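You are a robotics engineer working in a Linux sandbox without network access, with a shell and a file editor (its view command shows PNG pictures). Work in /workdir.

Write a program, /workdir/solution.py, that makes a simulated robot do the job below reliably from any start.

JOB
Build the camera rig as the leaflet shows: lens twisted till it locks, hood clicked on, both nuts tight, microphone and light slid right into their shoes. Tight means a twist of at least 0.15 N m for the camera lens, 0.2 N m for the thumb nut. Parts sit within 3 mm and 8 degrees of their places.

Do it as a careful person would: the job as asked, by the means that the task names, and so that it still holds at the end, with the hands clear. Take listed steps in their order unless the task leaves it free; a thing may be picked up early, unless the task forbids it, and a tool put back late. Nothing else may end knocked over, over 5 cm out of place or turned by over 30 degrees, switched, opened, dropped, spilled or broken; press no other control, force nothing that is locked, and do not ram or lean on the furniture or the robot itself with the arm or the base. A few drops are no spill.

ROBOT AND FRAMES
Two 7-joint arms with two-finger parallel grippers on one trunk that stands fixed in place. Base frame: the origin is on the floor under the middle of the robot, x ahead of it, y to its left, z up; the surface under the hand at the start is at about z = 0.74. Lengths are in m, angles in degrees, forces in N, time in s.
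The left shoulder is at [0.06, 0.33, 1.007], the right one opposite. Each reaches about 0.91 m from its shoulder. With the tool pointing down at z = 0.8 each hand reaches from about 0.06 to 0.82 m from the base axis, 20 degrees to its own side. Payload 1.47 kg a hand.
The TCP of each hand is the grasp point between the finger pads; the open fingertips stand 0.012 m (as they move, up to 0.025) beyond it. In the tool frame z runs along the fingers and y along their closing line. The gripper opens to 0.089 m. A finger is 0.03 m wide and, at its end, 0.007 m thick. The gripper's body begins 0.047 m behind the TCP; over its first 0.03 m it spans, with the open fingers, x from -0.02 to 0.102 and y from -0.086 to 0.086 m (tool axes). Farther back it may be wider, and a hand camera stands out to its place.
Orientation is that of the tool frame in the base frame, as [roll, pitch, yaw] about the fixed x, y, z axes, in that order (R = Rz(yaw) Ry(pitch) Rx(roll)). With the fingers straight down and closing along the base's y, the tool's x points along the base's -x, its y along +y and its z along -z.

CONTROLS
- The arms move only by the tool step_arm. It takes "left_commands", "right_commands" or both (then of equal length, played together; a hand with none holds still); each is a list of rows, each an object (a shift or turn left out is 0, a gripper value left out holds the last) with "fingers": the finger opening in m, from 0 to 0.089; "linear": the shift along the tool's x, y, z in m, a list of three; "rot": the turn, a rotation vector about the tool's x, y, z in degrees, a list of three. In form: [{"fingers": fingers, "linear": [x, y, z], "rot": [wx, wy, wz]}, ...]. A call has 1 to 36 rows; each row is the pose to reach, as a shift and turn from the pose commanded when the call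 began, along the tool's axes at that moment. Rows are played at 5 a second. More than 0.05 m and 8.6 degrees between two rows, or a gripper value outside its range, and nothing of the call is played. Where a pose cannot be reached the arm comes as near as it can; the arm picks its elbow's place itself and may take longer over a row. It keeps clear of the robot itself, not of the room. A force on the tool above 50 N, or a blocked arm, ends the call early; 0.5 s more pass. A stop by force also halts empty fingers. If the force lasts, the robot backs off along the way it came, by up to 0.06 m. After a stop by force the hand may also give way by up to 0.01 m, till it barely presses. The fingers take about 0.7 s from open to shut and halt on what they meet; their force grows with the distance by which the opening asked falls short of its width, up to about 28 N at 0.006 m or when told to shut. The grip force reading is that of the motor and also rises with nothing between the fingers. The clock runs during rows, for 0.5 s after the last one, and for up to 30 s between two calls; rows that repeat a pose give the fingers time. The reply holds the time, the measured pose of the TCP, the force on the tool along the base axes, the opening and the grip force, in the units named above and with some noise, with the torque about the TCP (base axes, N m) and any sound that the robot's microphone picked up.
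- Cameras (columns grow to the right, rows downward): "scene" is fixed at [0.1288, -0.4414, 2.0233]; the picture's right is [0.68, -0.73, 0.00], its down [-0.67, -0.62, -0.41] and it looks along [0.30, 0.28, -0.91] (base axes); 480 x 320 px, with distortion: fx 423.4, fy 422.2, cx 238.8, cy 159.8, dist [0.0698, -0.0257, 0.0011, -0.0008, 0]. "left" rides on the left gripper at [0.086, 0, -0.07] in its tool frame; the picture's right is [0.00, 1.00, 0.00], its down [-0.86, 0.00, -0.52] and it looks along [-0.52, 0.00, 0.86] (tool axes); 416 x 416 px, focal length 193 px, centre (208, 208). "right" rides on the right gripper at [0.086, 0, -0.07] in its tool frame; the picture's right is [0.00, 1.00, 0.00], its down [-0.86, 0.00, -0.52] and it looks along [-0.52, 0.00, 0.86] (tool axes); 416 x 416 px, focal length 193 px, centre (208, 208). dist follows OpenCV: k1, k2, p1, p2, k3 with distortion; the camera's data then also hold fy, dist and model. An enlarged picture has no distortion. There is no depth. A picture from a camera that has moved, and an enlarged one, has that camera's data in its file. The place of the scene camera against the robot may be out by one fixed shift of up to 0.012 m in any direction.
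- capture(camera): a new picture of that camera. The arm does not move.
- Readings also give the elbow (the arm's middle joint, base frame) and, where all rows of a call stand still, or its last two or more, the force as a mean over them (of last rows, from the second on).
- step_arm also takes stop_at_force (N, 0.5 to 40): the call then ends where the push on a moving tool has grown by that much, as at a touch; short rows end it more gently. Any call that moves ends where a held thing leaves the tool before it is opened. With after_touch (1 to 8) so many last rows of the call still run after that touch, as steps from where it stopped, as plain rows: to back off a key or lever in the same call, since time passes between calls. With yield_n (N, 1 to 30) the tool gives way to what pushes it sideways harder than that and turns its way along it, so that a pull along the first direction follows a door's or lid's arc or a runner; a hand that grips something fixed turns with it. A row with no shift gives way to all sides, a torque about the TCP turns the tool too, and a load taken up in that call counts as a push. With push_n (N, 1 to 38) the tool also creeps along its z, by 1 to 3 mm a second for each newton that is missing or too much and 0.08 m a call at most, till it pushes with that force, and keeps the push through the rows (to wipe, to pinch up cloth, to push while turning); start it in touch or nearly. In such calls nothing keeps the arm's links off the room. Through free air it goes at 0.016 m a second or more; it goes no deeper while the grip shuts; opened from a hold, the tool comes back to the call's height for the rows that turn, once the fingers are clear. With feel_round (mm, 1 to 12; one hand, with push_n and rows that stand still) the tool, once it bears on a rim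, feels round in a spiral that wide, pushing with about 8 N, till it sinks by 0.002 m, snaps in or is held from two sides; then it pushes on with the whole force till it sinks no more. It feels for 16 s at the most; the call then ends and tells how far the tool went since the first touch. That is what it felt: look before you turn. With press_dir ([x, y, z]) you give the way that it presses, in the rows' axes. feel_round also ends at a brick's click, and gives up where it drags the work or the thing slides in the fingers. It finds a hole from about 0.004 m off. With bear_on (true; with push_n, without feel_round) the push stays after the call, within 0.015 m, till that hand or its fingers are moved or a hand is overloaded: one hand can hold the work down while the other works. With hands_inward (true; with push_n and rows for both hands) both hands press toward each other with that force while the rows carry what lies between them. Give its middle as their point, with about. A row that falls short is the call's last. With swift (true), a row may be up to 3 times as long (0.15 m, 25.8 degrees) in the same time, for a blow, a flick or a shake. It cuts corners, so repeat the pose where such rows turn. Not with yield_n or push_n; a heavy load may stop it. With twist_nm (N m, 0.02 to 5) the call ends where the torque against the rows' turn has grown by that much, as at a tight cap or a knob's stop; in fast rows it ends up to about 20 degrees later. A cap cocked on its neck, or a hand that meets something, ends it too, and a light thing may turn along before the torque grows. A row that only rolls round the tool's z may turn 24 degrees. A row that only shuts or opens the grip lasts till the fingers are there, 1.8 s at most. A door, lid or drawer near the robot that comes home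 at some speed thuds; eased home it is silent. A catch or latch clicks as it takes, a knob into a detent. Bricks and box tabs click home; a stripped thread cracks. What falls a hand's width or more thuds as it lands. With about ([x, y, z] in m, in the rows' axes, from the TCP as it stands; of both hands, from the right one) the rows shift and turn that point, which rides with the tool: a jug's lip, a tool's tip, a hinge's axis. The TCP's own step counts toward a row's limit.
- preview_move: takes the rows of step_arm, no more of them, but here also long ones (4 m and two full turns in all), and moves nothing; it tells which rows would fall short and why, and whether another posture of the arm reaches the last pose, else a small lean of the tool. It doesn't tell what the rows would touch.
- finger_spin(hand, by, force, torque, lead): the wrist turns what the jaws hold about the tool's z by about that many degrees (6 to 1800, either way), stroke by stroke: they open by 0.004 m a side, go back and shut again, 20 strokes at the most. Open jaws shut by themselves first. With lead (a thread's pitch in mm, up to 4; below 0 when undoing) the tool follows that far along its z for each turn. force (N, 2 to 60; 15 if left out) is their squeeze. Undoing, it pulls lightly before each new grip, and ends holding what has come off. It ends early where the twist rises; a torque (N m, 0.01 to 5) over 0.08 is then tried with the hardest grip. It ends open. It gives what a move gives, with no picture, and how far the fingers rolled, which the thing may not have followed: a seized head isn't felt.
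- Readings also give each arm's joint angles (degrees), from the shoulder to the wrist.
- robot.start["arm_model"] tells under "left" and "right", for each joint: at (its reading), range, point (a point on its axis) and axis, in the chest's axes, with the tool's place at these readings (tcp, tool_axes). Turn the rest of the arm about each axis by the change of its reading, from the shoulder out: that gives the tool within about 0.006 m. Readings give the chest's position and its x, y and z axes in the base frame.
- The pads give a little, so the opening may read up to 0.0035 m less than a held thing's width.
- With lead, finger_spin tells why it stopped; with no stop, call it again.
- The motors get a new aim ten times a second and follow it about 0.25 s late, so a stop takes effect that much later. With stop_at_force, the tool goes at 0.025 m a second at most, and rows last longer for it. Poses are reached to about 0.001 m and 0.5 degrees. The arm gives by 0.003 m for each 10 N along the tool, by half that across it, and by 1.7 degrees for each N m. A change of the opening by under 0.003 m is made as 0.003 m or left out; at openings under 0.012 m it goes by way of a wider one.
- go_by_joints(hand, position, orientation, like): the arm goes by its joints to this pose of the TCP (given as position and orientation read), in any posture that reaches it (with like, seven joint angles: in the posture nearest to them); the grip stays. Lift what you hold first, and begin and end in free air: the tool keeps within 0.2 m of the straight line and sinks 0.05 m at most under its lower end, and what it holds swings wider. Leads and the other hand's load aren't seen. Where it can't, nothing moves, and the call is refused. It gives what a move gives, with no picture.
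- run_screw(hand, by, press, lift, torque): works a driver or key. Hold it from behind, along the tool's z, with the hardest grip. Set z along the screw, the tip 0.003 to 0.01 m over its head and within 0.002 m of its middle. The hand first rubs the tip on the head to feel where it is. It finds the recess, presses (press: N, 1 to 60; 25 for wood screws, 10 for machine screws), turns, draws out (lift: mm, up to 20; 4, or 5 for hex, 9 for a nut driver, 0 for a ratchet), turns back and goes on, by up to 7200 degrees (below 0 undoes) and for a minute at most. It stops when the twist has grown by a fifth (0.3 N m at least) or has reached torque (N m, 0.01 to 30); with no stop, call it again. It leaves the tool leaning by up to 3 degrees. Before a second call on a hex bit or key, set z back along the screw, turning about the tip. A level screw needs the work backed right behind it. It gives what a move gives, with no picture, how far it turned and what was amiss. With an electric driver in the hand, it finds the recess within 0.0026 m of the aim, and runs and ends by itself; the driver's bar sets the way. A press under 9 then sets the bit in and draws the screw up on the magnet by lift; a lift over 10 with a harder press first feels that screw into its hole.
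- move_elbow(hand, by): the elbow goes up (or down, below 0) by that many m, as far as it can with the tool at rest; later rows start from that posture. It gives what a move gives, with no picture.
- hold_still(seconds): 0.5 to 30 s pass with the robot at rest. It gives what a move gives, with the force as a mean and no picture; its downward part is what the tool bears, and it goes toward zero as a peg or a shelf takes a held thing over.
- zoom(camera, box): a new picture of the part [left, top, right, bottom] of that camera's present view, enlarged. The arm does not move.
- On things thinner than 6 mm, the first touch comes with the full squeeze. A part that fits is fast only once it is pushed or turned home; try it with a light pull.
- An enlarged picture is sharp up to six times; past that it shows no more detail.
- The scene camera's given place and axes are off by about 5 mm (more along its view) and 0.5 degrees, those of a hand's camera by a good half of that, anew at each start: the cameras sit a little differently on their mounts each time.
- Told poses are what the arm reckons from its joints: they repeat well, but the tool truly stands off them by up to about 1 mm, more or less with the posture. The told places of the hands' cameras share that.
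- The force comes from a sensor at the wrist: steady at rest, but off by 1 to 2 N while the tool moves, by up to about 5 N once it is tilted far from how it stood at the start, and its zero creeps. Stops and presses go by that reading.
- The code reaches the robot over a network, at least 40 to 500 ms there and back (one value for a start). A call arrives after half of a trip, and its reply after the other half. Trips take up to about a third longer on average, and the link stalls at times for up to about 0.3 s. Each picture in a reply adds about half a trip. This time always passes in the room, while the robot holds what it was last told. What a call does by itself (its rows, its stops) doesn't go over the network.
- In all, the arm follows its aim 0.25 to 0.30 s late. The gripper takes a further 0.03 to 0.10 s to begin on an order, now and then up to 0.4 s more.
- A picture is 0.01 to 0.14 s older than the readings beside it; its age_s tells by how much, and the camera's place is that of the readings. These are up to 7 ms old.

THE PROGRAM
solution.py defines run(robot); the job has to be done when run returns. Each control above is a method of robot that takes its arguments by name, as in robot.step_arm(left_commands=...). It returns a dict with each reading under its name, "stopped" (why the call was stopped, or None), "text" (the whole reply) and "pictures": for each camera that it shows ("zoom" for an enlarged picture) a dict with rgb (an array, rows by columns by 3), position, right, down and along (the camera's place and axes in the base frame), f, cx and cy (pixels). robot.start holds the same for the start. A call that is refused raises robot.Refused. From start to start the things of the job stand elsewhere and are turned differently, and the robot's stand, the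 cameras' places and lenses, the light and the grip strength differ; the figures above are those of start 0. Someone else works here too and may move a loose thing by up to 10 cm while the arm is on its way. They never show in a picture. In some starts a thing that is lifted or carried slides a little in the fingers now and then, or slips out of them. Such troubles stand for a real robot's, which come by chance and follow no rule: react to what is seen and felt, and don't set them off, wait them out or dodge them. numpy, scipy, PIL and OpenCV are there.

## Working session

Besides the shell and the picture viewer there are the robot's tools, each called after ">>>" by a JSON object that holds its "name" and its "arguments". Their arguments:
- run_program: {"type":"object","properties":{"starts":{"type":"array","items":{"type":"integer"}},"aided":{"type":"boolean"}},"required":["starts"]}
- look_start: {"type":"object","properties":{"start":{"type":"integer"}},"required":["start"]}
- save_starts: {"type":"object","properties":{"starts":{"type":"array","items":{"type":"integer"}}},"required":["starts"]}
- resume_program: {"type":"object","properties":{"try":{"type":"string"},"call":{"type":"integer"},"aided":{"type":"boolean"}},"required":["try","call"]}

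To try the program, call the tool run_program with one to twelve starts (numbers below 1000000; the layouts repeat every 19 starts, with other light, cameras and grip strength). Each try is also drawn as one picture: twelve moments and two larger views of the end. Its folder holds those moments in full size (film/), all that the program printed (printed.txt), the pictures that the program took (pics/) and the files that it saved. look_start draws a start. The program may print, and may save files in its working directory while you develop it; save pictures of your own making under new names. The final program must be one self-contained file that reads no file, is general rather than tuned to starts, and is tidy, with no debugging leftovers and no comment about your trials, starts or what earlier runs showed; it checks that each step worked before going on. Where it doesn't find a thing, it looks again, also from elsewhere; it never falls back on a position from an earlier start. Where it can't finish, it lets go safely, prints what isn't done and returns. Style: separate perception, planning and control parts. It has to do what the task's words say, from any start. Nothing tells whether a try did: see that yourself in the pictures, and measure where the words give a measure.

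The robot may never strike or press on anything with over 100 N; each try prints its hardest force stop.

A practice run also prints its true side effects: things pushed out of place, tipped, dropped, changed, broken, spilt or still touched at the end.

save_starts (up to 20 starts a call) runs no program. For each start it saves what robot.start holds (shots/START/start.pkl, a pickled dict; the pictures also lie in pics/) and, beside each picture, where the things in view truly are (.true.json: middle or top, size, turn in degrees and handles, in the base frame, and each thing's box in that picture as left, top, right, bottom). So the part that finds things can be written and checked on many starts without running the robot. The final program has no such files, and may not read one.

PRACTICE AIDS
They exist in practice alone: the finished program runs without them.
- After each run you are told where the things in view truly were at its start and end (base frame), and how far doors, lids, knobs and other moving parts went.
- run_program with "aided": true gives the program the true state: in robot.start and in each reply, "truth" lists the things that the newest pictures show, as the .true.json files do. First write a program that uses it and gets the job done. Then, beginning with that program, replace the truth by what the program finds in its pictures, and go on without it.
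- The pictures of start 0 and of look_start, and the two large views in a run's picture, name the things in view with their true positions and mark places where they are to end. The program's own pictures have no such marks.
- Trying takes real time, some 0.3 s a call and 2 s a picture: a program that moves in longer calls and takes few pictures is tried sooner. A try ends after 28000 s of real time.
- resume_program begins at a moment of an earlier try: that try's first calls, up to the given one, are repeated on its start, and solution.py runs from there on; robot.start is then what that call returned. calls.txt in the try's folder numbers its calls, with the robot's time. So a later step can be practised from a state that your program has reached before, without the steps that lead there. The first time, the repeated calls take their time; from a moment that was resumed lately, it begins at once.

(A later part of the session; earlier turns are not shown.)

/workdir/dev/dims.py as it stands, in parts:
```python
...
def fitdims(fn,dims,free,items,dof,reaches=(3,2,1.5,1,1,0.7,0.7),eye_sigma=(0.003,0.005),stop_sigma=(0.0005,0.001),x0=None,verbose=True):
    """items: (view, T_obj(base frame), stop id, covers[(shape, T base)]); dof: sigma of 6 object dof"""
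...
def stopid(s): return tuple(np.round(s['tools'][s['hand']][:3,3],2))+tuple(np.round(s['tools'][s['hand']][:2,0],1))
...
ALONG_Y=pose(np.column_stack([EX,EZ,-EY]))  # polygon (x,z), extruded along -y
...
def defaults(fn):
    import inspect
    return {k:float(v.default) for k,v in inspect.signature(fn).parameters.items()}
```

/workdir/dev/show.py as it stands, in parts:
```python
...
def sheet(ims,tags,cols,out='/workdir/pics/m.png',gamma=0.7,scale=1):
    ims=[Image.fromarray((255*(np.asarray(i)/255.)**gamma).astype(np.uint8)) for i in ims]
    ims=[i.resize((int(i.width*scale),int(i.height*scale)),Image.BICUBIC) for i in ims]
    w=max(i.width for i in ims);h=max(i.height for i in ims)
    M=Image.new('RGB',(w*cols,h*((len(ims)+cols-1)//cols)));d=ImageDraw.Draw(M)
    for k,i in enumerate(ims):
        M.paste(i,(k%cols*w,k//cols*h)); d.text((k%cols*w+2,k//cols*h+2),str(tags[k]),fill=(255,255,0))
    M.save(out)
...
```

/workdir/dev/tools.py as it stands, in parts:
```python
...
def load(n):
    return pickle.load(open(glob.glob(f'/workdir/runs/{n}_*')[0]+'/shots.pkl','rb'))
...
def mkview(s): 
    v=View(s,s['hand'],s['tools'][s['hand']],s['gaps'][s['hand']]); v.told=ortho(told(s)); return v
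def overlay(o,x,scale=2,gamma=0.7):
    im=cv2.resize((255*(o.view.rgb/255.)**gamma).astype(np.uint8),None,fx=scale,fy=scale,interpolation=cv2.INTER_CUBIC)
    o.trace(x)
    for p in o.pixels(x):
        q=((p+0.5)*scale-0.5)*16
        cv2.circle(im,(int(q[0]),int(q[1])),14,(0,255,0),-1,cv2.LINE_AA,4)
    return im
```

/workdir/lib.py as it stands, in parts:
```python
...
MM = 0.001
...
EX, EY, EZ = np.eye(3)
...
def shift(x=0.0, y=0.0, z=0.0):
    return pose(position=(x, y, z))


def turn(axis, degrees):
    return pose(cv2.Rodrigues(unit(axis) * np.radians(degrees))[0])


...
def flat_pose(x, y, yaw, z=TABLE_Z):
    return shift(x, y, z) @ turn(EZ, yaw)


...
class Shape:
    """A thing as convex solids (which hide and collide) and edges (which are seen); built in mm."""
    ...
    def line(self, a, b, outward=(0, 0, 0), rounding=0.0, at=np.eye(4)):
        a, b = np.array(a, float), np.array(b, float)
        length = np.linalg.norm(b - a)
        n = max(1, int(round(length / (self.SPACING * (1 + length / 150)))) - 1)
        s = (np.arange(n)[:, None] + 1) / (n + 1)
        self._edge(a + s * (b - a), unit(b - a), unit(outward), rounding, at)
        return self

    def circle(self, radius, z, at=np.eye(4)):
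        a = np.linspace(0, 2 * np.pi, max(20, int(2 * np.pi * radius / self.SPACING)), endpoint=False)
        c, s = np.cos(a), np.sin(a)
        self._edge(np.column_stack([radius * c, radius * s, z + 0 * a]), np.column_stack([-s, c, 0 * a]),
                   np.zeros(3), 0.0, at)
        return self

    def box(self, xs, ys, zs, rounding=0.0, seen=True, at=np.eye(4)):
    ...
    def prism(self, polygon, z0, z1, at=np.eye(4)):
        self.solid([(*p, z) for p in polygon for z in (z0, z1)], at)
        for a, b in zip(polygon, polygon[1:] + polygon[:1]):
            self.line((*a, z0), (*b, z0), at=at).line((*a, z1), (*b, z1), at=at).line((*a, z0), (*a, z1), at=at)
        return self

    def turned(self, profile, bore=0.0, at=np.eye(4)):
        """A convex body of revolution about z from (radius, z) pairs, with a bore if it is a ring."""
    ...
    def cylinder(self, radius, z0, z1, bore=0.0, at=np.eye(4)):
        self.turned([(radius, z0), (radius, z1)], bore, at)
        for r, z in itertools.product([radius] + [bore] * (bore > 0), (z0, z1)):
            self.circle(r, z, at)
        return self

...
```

View /workdir/pics/m2.png

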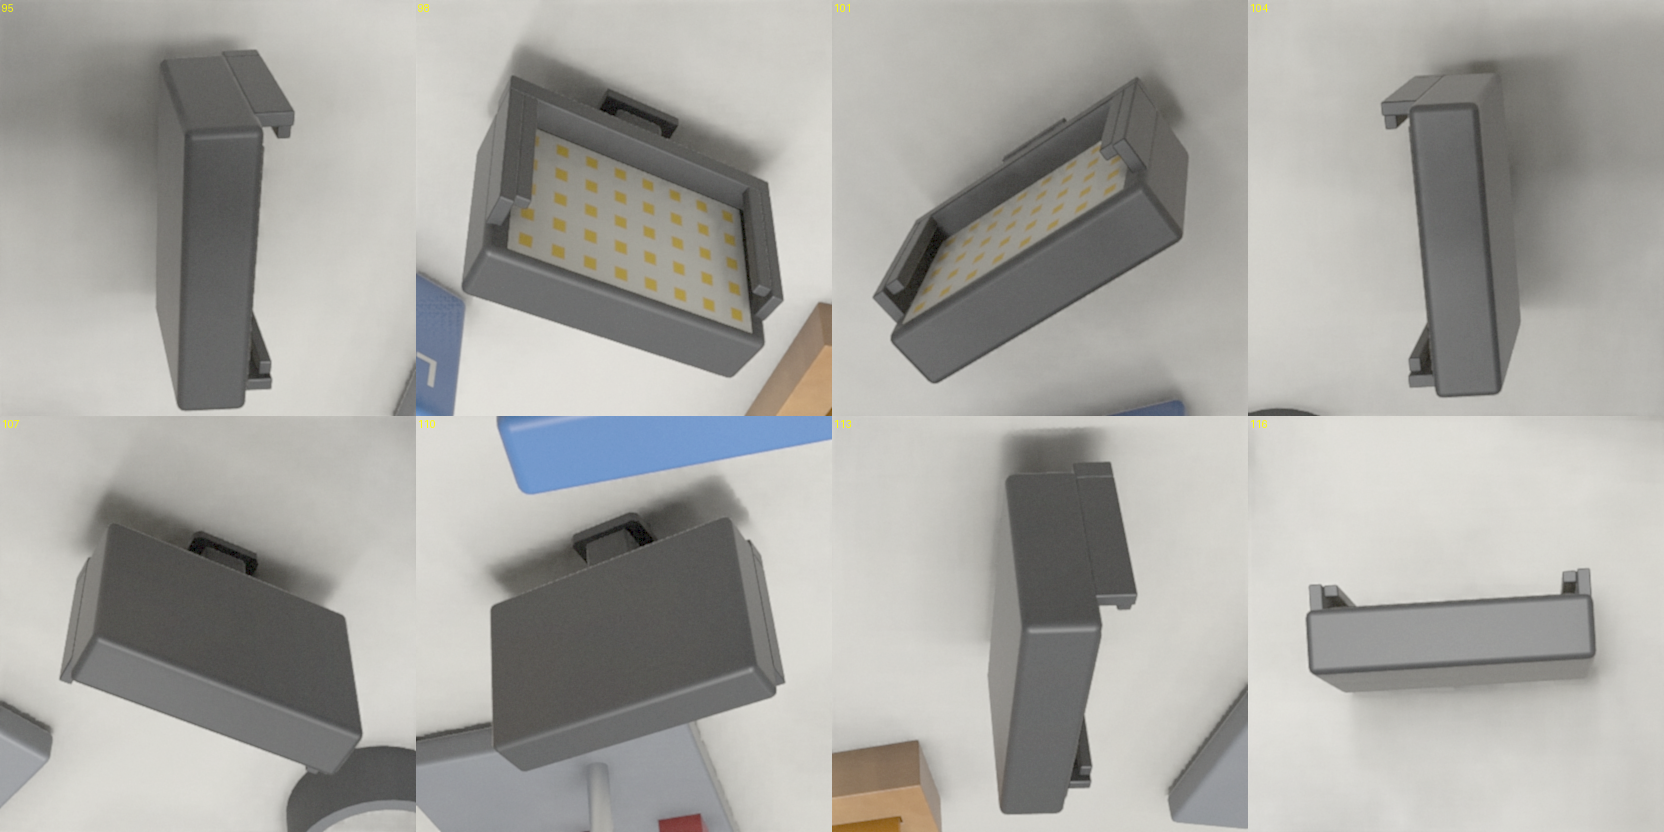

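```bash
cd /workdir; cat >> dev/dims.py <<'EOF'
def camera(w=56,d=34,h=44,rr=3,rx=0,ry=0,R=26,r=20,rh=50,b0=-24,b1=11,sx=9,sy=6,s0=0):
    s=Shape().box((-w,w),(-d,d),(0,h),rr)
    at=shift(rx*MM,ry*MM); s.cylinder(R,h,rh,r,at)
    for b in (b0,b1): s.line((-w+3,b,h+0.1),(w-3,b,h+0.1))
    s.box((rx-sx,rx+sx),(ry-sy,ry+sy),(h-1,h+0.3+s0))
    return s
def lens(r0=20,z0=4,r1=26,z1=18,r2=27,z2=34,z3=37,z4=38.5,z5=42,r3=24.5,h=48,rg=19):
    s=Shape().cylinder(r0,0,z0).cylinder(r1,z0,z5).turned([(r2,z1),(r2,z2)]).cylinder(r3,z5,h).circle(rg,h+0.1).circle(r1+0.1,z3).circle(r1+0.1,z4)
    return s
def hood(R=29,r=25,h=22): return Shape().cylinder(R,0,h,r)
def battery(w=34,d=11,h=50,rr=2.5): return Shape().box((-w,w),(-d,d),(0,h),rr)
def nut(R=13.3,h=14,r=4): return Shape().cylinder(R,0,h).circle(r,h)
def grip(r0=13,r1=15,r2=15.5,r3=15,r4=13,h=74,r=4.3):
    return Shape().turned([(r0,0),(r1,18.5),(r2,37),(r3,55.5),(r4,h)]).circle(r0,0).circle(r4,h).circle(r,h)
def foot(s,fy,fw,fd,fh,fc,nw,nd,top):
    s.prism([(-fw,fy-fd),(fw,fy-fd),(fw,fy+fd-fc),(fw-fc,fy+fd),(-fw+fc,fy+fd),(-fw,fy+fd-fc)],0,fh)
    return s.box((-nw,nw),(fy-nd,fy+nd),(fh,top))
def light(w=35,y0=-4,y1=12,z0=12,h=60,rr=1.5,ry=-12,rw=32,rt=54,lw=28.5,ly=-8.5,lt=52,sill=17,pw=30.5,pt=58,fy=0,fw=10,fd=10,fh=2.5,fc=1.5,nw=6,nd=6):
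    s=Shape().box((-w,w),(y0,y1),(z0,h),rr).box((-w,w),(ry,y0),(z0,sill))
    for k in (-1,1):
        s.box((k*rw,k*w),(ry,y0),(sill,rt)).box((k*lw,k*rw),(ry,ly),(sill,lt))
        s.line((k*pw,y0-0.3,sill),(k*pw,y0-0.3,pt))
    s.line((-pw,y0-0.3,pt),(pw,y0-0.3,pt))
    return foot(s,fy,fw,fd,fh,fc,nw,nd,z0)
def mic(az=23,r=10,R=13,y0=-39,y1=8,y2=39,k0=12,k1=15,c0=6,c1=2,fy=5,fw=10,fd=10,fh=2.5,fc=1.5,nw=6,nd=6):
    at=shift(z=az*MM)@turn(EX,-90)
    s=Shape().cylinder(r,y1,y2,at=at).circle(r+0.1,k0,at).circle(r+0.1,k1,at)
    s.turned([(R-c0,y0),(R-c0*0.5,y0+c0*0.134),(R-c0*0.134,y0+c0*0.5),(R,y0+c0),(R,y1-c1*1.5),(R-c1*0.3,y1-c1*0.5),(R-c1,y1)],at=at)
    return foot(s,fy,fw,fd,fh,fc,nw,nd,az-r)
def filt(w=31,h=44,t=1.5,tw=12,H=60,c=2):
    return Shape().prism([(-w+c,0),(w-c,0),(w,c),(w,h),(-w,h),(-w,c)],-t,t,ALONG_Y).box((-tw,tw),(-t,t),(h,H))
def bar(w=125,d=25,h=8,rr=1,hx=108,hr=4.5,s1=-50,s2=50,ow=13.5,iw=6.5,y0=2,y1=22,y2=25,H=15,under=11.3,cx=2,cy=4):
    s=Shape().box((-w,w),(-d,d),(0,h),rr)
    for k in (-1,1): s.circle(hr,h,shift(k*hx*MM))
    for x in (s1,s2):
        s.box((x-ow,x+ow),(y1,y2),(h,H))
        for k in (-1,1):
            s.prism([(x+k*ow,y0),(x+k*ow,y1),(x+k*iw,y1),(x+k*iw,y0+cy),(x+k*(iw+cx),y0)],under,H)
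            s.box((x+k*(iw+4),x+k*ow),(y0,y1),(h,under))
    return s
POSES={'bar':flat_pose(0.732,-0.218,-79,0.754),'camera':flat_pose(0.4,-0.078,-86),'lens':flat_pose(0.429,-0.186,-81),'hood':flat_pose(0.396,-0.28,0),'battery':flat_pose(0.446,-0.419,166),'light':flat_pose(0.49,-0.338,-176),'filter':flat_pose(0.605,-0.397,-74,0.744),'mic':flat_pose(0.431,0.054,-16),'nut':flat_pose(0.497,0.06,0),'grip':flat_pose(0.355,0.119,0)}
FN=dict(bar=bar,camera=camera,lens=lens,hood=hood,battery=battery,light=light,filter=filt,mic=mic,nut=nut,grip=grip)
EOF
python3 - <<'EOF'
exec(open('dev/dims.py').read())
S=load('009')
eye=pickle.load(open('dev/eye0.pkl','rb'))
B0=flat_pose(0.572,-0.14,-99)
items=[(mkview(s),B0,stopid(s),[]) for s in S[:40]]
D=defaults(base); D.update(top=13,z0=1,rr=2.5,yc=-17.5,yb=32.5,py=-17.5,t=4,h=9,c=1.4,pr=3.8,ptop=107)
Shape.SPACING=2.5
D,x,O=fitdims(base,D,['z0','rr','h','c','cv','ptop','pc','pcv','yc'],items,[.002,.002,0,0,0,.02],x0=eye,reaches=(1.5,1,.7,.7)); eye=eye+x[:6]
pickle.dump(eye,open('dev/eye0.pkl','wb'))
Shape.SPACING=1.5
ims=[];out={}
for n,fn in FN.items():
    items=[(mkview(s),POSES[n],stopid(s),[]) for s in S if s['tag']==n]
    D=defaults(fn); fixed={'bar':['w'],'light':['y1'],'mic':['y2']}.get(n,[])
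    dof=[.002,.002,0.0005 if n in('bar','filter') else 0,0.03 if n=='filter' else 0,0,.02]
    D,x,O=fitdims(fn,D,[k for k in D if k not in fixed],items,dof,x0=eye,eye_sigma=(0.0001,0.0002),stop_sigma=(0.0002,0.0005),reaches=(4,3,3,2,2,1.5,1,1,.7,.7))
    out[n]=D
    ims+=[overlay(O[i],x,1) for i in ((1,6) if n!='bar' else (2,7))]
pickle.dump(out,open('dev/dims.pkl','wb'))
sheet(ims,range(20),4,gamma=1)
EOF
```

```text
base support 0.91 med 0.102 mm eye [-1.92 -0.7   2.27  4.81  7.25 -5.76] obj [ 0.2  -0.15 -0.   -0.   -0.    6.04] stops rms [0.08 0.18 0.08 0.47 0.25 0.35]
   z0=1.29(0.19), rr=2.70(0.13), h=8.75(0.07), c=1.36(0.03), cv=3.20(0.10), ptop=106.76(0.11), pc=0.82(0.06), pcv=1.64(0.60), yc=-17.48(0.03)
bar support 0.81 med 0.074 mm eye [-1.99 -0.72  2.24  4.84  7.15 -5.8 ] obj [-0.21  0.13 -0.55 -0.    0.    5.75] stops rms [0.06 0.12 0.09 0.23 0.11 0.12]
   d=25.00(0.04), h=9.04(0.17), rr=0.71(0.18), hx=107.93(0.09), hr=4.43(0.05), s1=-47.97(0.05), s2=48.01(0.05), ow=14.63(0.02), iw=6.82(0.03), y0=-1.01(0.06), y1=20.42(0.05), y2=24.30(0.07), H=15.80(0.14), under=15.82(0.14), cx=2.05(0.16), cy=4.22(0.27)Traceback (most recent call last):
  File "<stdin>", line 16, in <module>
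  File "<string>", line 24, in fitdims
  File "<string>", line 12, in build_many
  File "<string>", line 74, in camera
  File "/workdir/lib.py", line 178, in cylinder
    for r, z in itertools.product([radius] + [bore] * (bore > 0), (z0, z1)):
                                             ~~~~~~~^~~~~~~~~~~~
TypeError: can't multiply sequence by non-int of type 'numpy.bool'
```

View /workdir/pics/m.png

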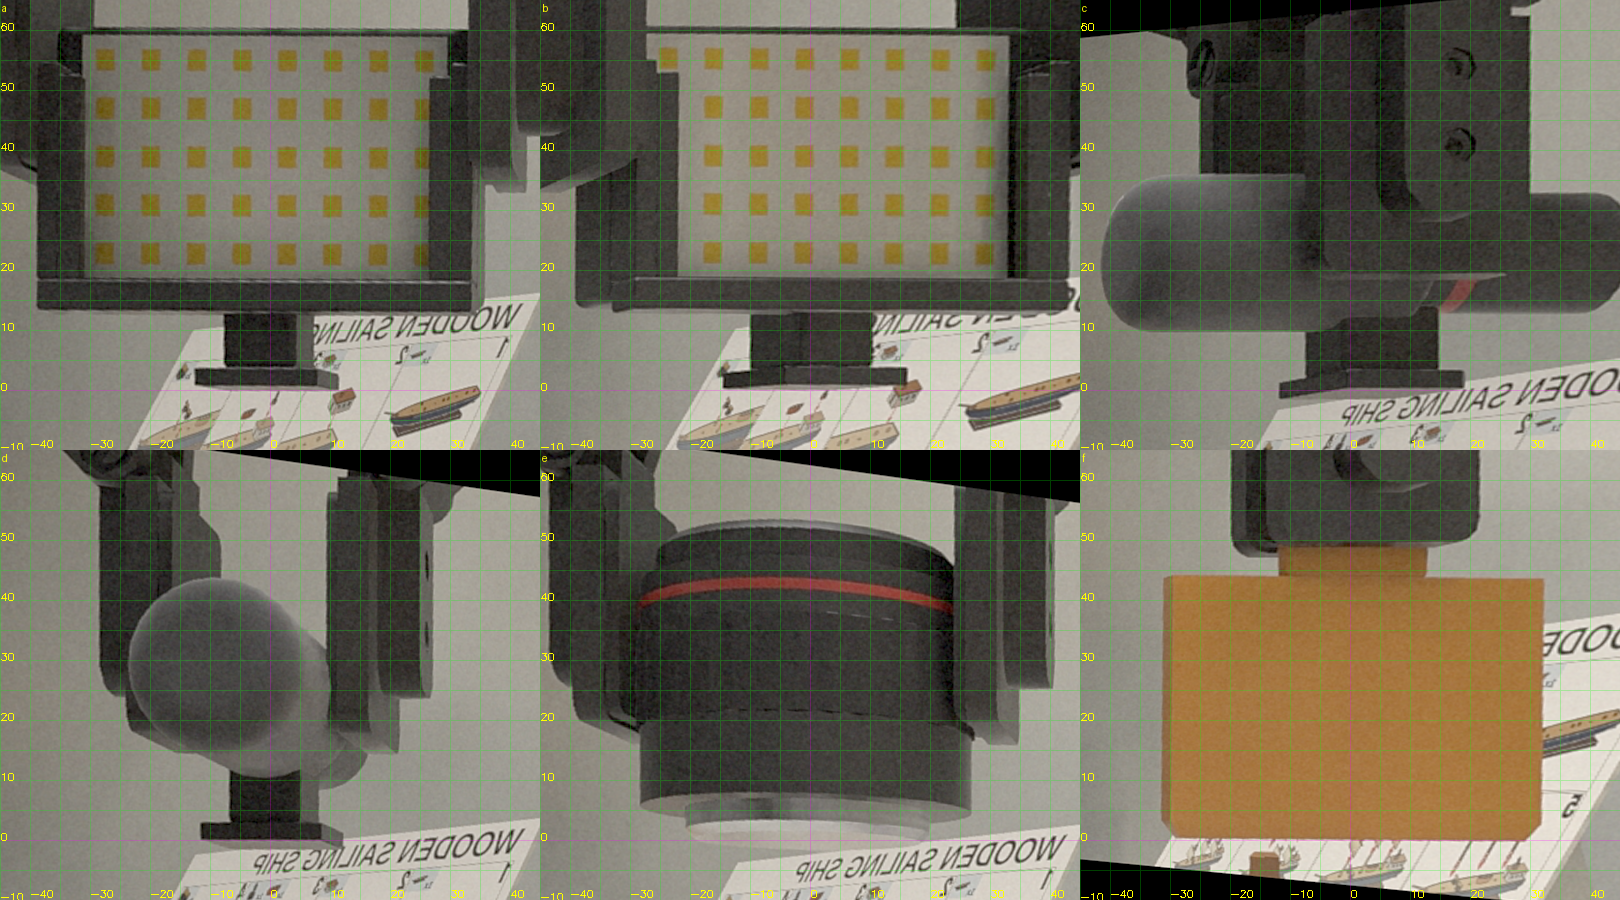

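```bash
cd /workdir; ls; ls src dev runs; wc -l src/* dev/*.py; cat build.py; cat src/00_head.py
```

```text
build.py
dev
lib.py
mont.py
pics
runs
shots
solution.py
src
start0
dev:
dims.py
e1.py
e2.py
e3.py
eye0.pkl
show.py
tools.py
x.pkl
x0.py
x1.py

runs:
002_start0
003_start0
004_start0
005_start2
006_start0
007_start0
008_start0
009_start0

src:
00_head.py
10_shape.py
30_vision.py
40_kin.py
  101 src/00_head.py
  124 src/10_shape.py
  113 src/30_vision.py
   94 src/40_kin.py
  113 dev/dims.py
   16 dev/e1.py
   47 dev/e2.py
   25 dev/e3.py
   16 dev/show.py
   42 dev/tools.py
   40 dev/x0.py
   68 dev/x1.py
  799 total
import sys,glob
def build(extra=None,out='solution.py',upto='99'):
    s=''.join(open(f).read() for f in sorted(glob.glob('/workdir/src/*.py')) if f.split('/')[-1][:2]<=upto)
    for e in extra or []: s+='\n'+open(e).read()
    open('/workdir/'+out,'w').write(s.rstrip()+'\n')
if __name__=='__main__':
    build(sys.argv[1:])
    build(out='lib.py')
"""Builds the camera rig of the leaflet, step by step, with two arms and their hand cameras.

Parts of this file: geometry, models of the things, perception, planning, control, the job.
Lengths are in metres, angles in degrees, poses are 4 x 4 matrices.
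"""
import itertools

import cv2
import numpy as np
from scipy import ndimage
from scipy.spatial import ConvexHull
from scipy.spatial.transform import Rotation

MM = 0.001
TABLE_Z = 0.74
HANDS = ("left", "right")
EX, EY, EZ = np.eye(3)


# ======================================================================================
# Geometry
# ======================================================================================

def unit(v):
    v = np.asarray(v, float)
    return v / np.maximum(np.linalg.norm(v, axis=-1, keepdims=True), 1e-12)


def pose(rotation=None, position=None):
    t = np.eye(4)
    if rotation is not None:
        t[:3, :3] = rotation
    if position is not None:
        t[:3, 3] = position
    return t


def shift(x=0.0, y=0.0, z=0.0):
    return pose(position=(x, y, z))


def turn(axis, degrees):
    return pose(cv2.Rodrigues(unit(axis) * np.radians(degrees))[0])


def turn_about(point, axis, degrees):
    return shift(*point) @ turn(axis, degrees) @ shift(*-np.asarray(point))


def inverse(t):
    return pose(t[:3, :3].T, -t[:3, :3].T @ t[:3, 3])


def apply(t, points):
    return np.asarray(points) @ t[:3, :3].T + t[:3, 3]


def rotation_vector(t):
    return Rotation.from_matrix(t[:3, :3]).as_rotvec(degrees=True)


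def small_motion(v):
    """The pose for a shift v[:3] and a rotation vector v[3:] in radians."""
    return pose(cv2.Rodrigues(np.array(v[3:6], float))[0], v[:3])


def difference(a, b):
    """Distance and angle between two poses."""
    return np.linalg.norm(a[:3, 3] - b[:3, 3]), np.linalg.norm(rotation_vector(inverse(a) @ b))


def blend(a, b, s):
    step = Rotation.from_rotvec(s * rotation_vector(inverse(a) @ b), degrees=True).as_matrix()
    return pose(a[:3, :3] @ step, (1 - s) * a[:3, 3] + s * b[:3, 3])


def flat_pose(x, y, yaw, z=TABLE_Z):
    return shift(x, y, z) @ turn(EZ, yaw)


def yaw_of(t):
    return np.degrees(np.arctan2(t[1, 0], t[0, 0]))


def wrap(angle, period=360.0):
    return (angle + period / 2) % period - period / 2


def frame(y_axis, z_axis, position=(0, 0, 0)):
    z = unit(z_axis)
    x = unit(np.cross(y_axis, z))
    return pose(np.column_stack([x, np.cross(z, x), z]), position)


def raised(t, height):
    return shift(z=height) @ t


def other(hand):
    return "left" if hand == "right" else "right"
```

```bash
cd /workdir; cat src/10_shape.py src/30_vision.py
```

```text
# ======================================================================================
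# Models of the things
# ======================================================================================

class Shape:
    """A thing as convex solids (which hide and collide) and edges (which are seen); built in mm."""

    SPACING = 1.5

    def __init__(self):
        self.solids = []
        self.edges = np.zeros((0, 10))
        self.flanks = np.zeros((0, 8))
        self._planes = None

    def solid(self, corners, at=np.eye(4)):
        self.solids.append(apply(at, np.asarray(corners, float) * MM))
        return self

    def _edge(self, points, tangents, outward, rounding, at):
        ones = np.ones((len(points), 1))
        rows = np.hstack([apply(at, points * MM), ones * tangents @ at[:3, :3].T,
                          ones * outward @ at[:3, :3].T, ones * rounding * MM])
        self.edges = np.vstack([self.edges, rows])

    def line(self, a, b, outward=(0, 0, 0), rounding=0.0, at=np.eye(4)):
        a, b = np.array(a, float), np.array(b, float)
        length = np.linalg.norm(b - a)
        n = max(1, int(round(length / (self.SPACING * (1 + length / 150)))) - 1)
        s = (np.arange(n)[:, None] + 1) / (n + 1)
        self._edge(a + s * (b - a), unit(b - a), unit(outward), rounding, at)
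        return self

    def circle(self, radius, z, at=np.eye(4)):
        a = np.linspace(0, 2 * np.pi, max(20, int(2 * np.pi * radius / self.SPACING)), endpoint=False)
        c, s = np.cos(a), np.sin(a)
        self._edge(np.column_stack([radius * c, radius * s, z + 0 * a]), np.column_stack([-s, c, 0 * a]),
                   np.zeros(3), 0.0, at)
        return self

    def box(self, xs, ys, zs, rounding=0.0, seen=True, at=np.eye(4)):
        low, high = np.sort([xs, ys, zs], 1).T
        middle, half = (low + high) / 2, (high - low) / 2 - rounding
        signs = np.array(list(itertools.product((-1, 1), repeat=3)))
        self.solid([middle + s * (half + rounding * e) for s in signs for e in np.eye(3)], at)
        for s, e in itertools.product(signs, np.eye(3)):
            if seen and s @ e < 0:
                self.line(middle + s * half, middle + (s + 2 * e) * half, s + e, rounding, at)
        return self

    def prism(self, polygon, z0, z1, at=np.eye(4)):
        self.solid([(*p, z) for p in polygon for z in (z0, z1)], at)
        for a, b in zip(polygon, polygon[1:] + polygon[:1]):
            self.line((*a, z0), (*b, z0), at=at).line((*a, z1), (*b, z1), at=at).line((*a, z0), (*a, z1), at=at)
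        return self

    def turned(self, profile, bore=0.0, at=np.eye(4)):
        """A convex body of revolution about z from (radius, z) pairs, with a bore if it is a ring."""
        a = np.linspace(0, 2 * np.pi, 25)
        rays = np.column_stack([np.cos(a), np.sin(a)])
        if bore:
            section = profile + [(bore + 0.3, profile[0][1]), (bore + 0.3, profile[-1][1])]
            for k in range(0, 24, 2):
                self.solid([(*(r * e), z) for r, z in section for e in rays[k:k + 3]], at)
        else:
            self.solid([(*(r * e), z) for r, z in profile for e in rays[1:]], at)
        for (r0, z0), (r1, z1) in zip(profile, profile[1:]):
            n = max(1, int(round((z1 - z0) / self.SPACING)))
            rows = [[*apply(at, (0, 0, (z0 + s * (z1 - z0)) * MM)), *at[:3, 2], (r0 + s * (r1 - r0)) * MM,
                     (r0 - r1) / (z1 - z0)] for s in (np.arange(n) + 0.5) / n]
            self.flanks = np.vstack([self.flanks, rows])
        return self

    def cylinder(self, radius, z0, z1, bore=0.0, at=np.eye(4)):
        self.turned([(radius, z0), (radius, z1)], bore, at)
        for r, z in itertools.product([radius] + [bore] * (bore > 0), (z0, z1)):
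            self.circle(r, z, at)
        return self

    def planes(self):
        """The faces of all solids as rows (normal, offset), and where each solid's rows begin."""
        if self._planes is None:
            faces = [np.unique(ConvexHull(s).equations.round(6), axis=0) for s in self.solids]
            self._planes = np.vstack(faces), np.cumsum([0] + [len(f) for f in faces[:-1]])
        return self._planes

    def hides(self, points, eye, grown):
        """Which points lie behind the solids, grown by that much, as seen from the eye."""
        planes, first = self.planes()
        height = points @ planes[:, :3].T + planes[:, 3] - grown
        climb = (eye - points) @ planes[:, :3].T
        meet = -height / np.where(np.abs(climb) < 1e-12, 1e-12, climb)
        enter = np.maximum.reduceat(np.where(climb <= -1e-12, meet, 0), first, axis=1)
        leave = np.minimum.reduceat(np.where(climb > -1e-12, meet, 1), first, axis=1)
        return (np.maximum(enter, 0) < np.minimum(leave, 1)).any(1)

    def contours(self, eye):
        """All points that may make an edge from the eye, the directions across them, and which do."""
        p, outward, rounding = self.edges[:, :3], self.edges[:, 6:9], self.edges[:, 9:]
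        across = np.cross(self.edges[:, 3:6], unit(p - eye))
        oblique = np.linalg.norm(across, axis=1) > 0.25
        across = unit(across)
        side = np.sum(across * outward, 1, keepdims=True)
        on_contour = np.abs(side) > 0.72
        points, normals = [p + rounding * np.where(on_contour, across * np.sign(side), outward)], [across]
        valid = [oblique & (on_contour | (rounding < 0.7 * MM))[:, 0]]
        centre, axis, radius, slope = np.split(self.flanks, [3, 6, 7], axis=1)
        height = np.sum((eye - centre) * axis, 1, keepdims=True)
        radial = eye - centre - height * axis
        c = (radius - slope * height) / np.maximum(np.linalg.norm(radial, axis=1, keepdims=True), 1e-9)
        for way in (-1, 1):
            e = c * unit(radial) + way * np.sqrt(np.maximum(1 - c * c, 0)) * np.cross(axis, unit(radial))
            points.append(centre + radius * e)
            normals.append(unit(e + slope * axis))
            valid.append(np.abs(c[:, 0]) < 0.9)
        return np.vstack(points), np.vstack(normals), np.concatenate(valid)

    def outline(self, eye):
        """The edge points that show from the eye, each with the direction across its edge."""
        points, normals, keep = self.contours(eye)
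        keep[keep] = ~self.hides(points[keep], eye, -0.25 * MM)
        return points[keep], normals[keep]


# ======================================================================================
# Perception: pictures and the fitting of edges
# ======================================================================================

class View:
    """A picture of a hand's camera, with the pose of that hand and what stood in front of it."""

    def __init__(self, picture, hand, tool, gap):
        self.hand, self.tool, self.gap = hand, tool, gap
        self.rgb = np.asarray(picture["rgb"])
        self.image = cv2.GaussianBlur(np.sqrt(self.rgb.astype(np.float32) + 4) * 16, (0, 0), 0.7)
        self.f = float(picture["f"])
        self.centre = np.array([picture["cx"], picture["cy"]], float) - 0.5

    def project(self, points):
        """Pixels of points given in the camera's frame."""
        return points[..., :2] / np.maximum(points[..., 2:], 1e-3) * self.f + self.centre

    def holds(self, pixels, margin=0):
        size = np.array(self.rgb.shape[1::-1]) - 1
        return ((pixels >= margin) & (pixels <= size - margin)).all(-1)

    def sample(self, image, pixels):
        pixels = pixels.astype(np.float32)
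        return cv2.remap(image, pixels[..., 0], pixels[..., 1], cv2.INTER_LINEAR, borderMode=cv2.BORDER_REPLICATE)


class Outline:
    """The edges of one shape in one view. placing(x) is the shape's pose in the camera's frame."""

    CONTRAST = 2.0

    def __init__(self, view, shape, placing, covers=()):
        self.view, self.shape, self.placing, self.covers = view, shape, placing, covers

    def trace(self, x):
        """Works out which edge points show when the unknowns are x."""
        t = self.placing(x)
        points, across = self.shape.outline(inverse(t)[:3, 3])
        seen = apply(t, points)
        keep = self.view.holds(self.view.project(seen), 4) & (seen[:, 2] > 0.03)
        for shape, at in self.covers:
            if keep.any():
                keep[keep] = ~shape.hides(apply(inverse(at), seen[keep]), inverse(at)[:3, 3], 1.0 * MM)
        self.points, seen = points[keep], seen[keep]
        self.normals = unit((across[keep] @ t[:3, :3].T)[:, :2])
        self.scale = self.view.f / seen[:, 2]

    def pixels(self, x):
        return self.view.project(apply(self.placing(x), self.points))

    def search(self, x, reach):
        """Finds for each point the picture's edge within that many metres across it."""
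        start = self.pixels(x)
        self.found, self.strength = start, np.zeros(len(start))
        if not len(start):
            return
        window = np.maximum(reach * self.scale, 1.5)[:, None]
        half = int(min(window.max(), 60)) + 2
        steps = np.arange(-half, half + 1.0)
        line = start[:, None] + steps[:, None] * self.normals[:, None]
        side = self.normals[:, None, ::-1] * (1, -1)
        profile = sum(self.view.sample(self.view.image, line + k * side) for k in (-1.5, 0, 1.5)) / 3
        slope = np.linalg.norm(np.gradient(profile, axis=1), axis=2) / np.sqrt(3)
        left, middle, right = slope[:, :-2], slope[:, 1:-1], slope[:, 2:]
        peak = (middle >= left) & (middle > right) & (np.abs(steps[1:-1]) <= window)
        merit = peak * np.sqrt(middle) * np.exp(-(steps[1:-1] / window) ** 2)
        pick = np.arange(len(start)), merit.argmax(1)
        a, b, c = left[pick], middle[pick], right[pick]
        offset = steps[1:-1][pick[1]] + np.clip(0.5 * (c - a) / np.maximum(2 * b - a - c, 1e-6), -0.5, 0.5)
        self.found = start + offset[:, None] * self.normals
        self.strength = (merit[pick] > 0) * np.clip((b - 0.4 * self.CONTRAST) / self.CONTRAST, 0, 1)

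    def misfit(self, x):
        """How far each point is from its edge, in metres."""
        return np.sum((self.pixels(x) - self.found) * self.normals, 1) / self.scale


def fit_edges(outlines, spread, reaches):
    """Finds the unknowns that lay the outlines on the pictures' edges.

    spread is how far each unknown may be expected from 0; reaches are the search distances in mm,
    one for each round. Gives the unknowns, their errors, and the share of points that lie on an edge.
    """
    spread = np.array(spread, float)
    x, normal = np.zeros(len(spread)), np.eye(len(spread))
    support = 0.0
    for reach in np.array(reaches) * MM:
        for outline in outlines:
            outline.trace(x)
            outline.search(x, reach)
        used = [o for o in outlines if len(o.points)]
        if not used:
            return x, spread, 0.0
        strength = np.concatenate([o.strength for o in used])
        pixel = 1 / np.concatenate([o.scale for o in used])
        noise = np.hypot(pixel, 0.25 * MM)

        def misfit(v):
            return np.concatenate([o.misfit(v) for o in used])

        r = misfit(x)
        jacobian = np.column_stack([(misfit(x + 1e-3 * d) - r) / 1e-3 for d in np.diag(spread)])
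        step = np.zeros(len(x))
        for width in (0.6, 0.45, 0.3, 0.3):
            weight = strength / noise ** 2 / (1 + ((r + jacobian @ step) / np.hypot(width * reach, 0.5 * pixel)) ** 2) ** 2
            normal = jacobian.T @ (jacobian * weight[:, None]) + np.eye(len(x))
            step = -np.linalg.solve(normal, jacobian.T @ (weight * r) + x / spread)
        x = x + step * spread
        support = np.mean(strength * (np.abs(r + jacobian @ step) < np.hypot(0.4 * MM, 0.9 * pixel)))
    return x, spread * np.sqrt(np.diag(np.linalg.inv(normal))), support
```

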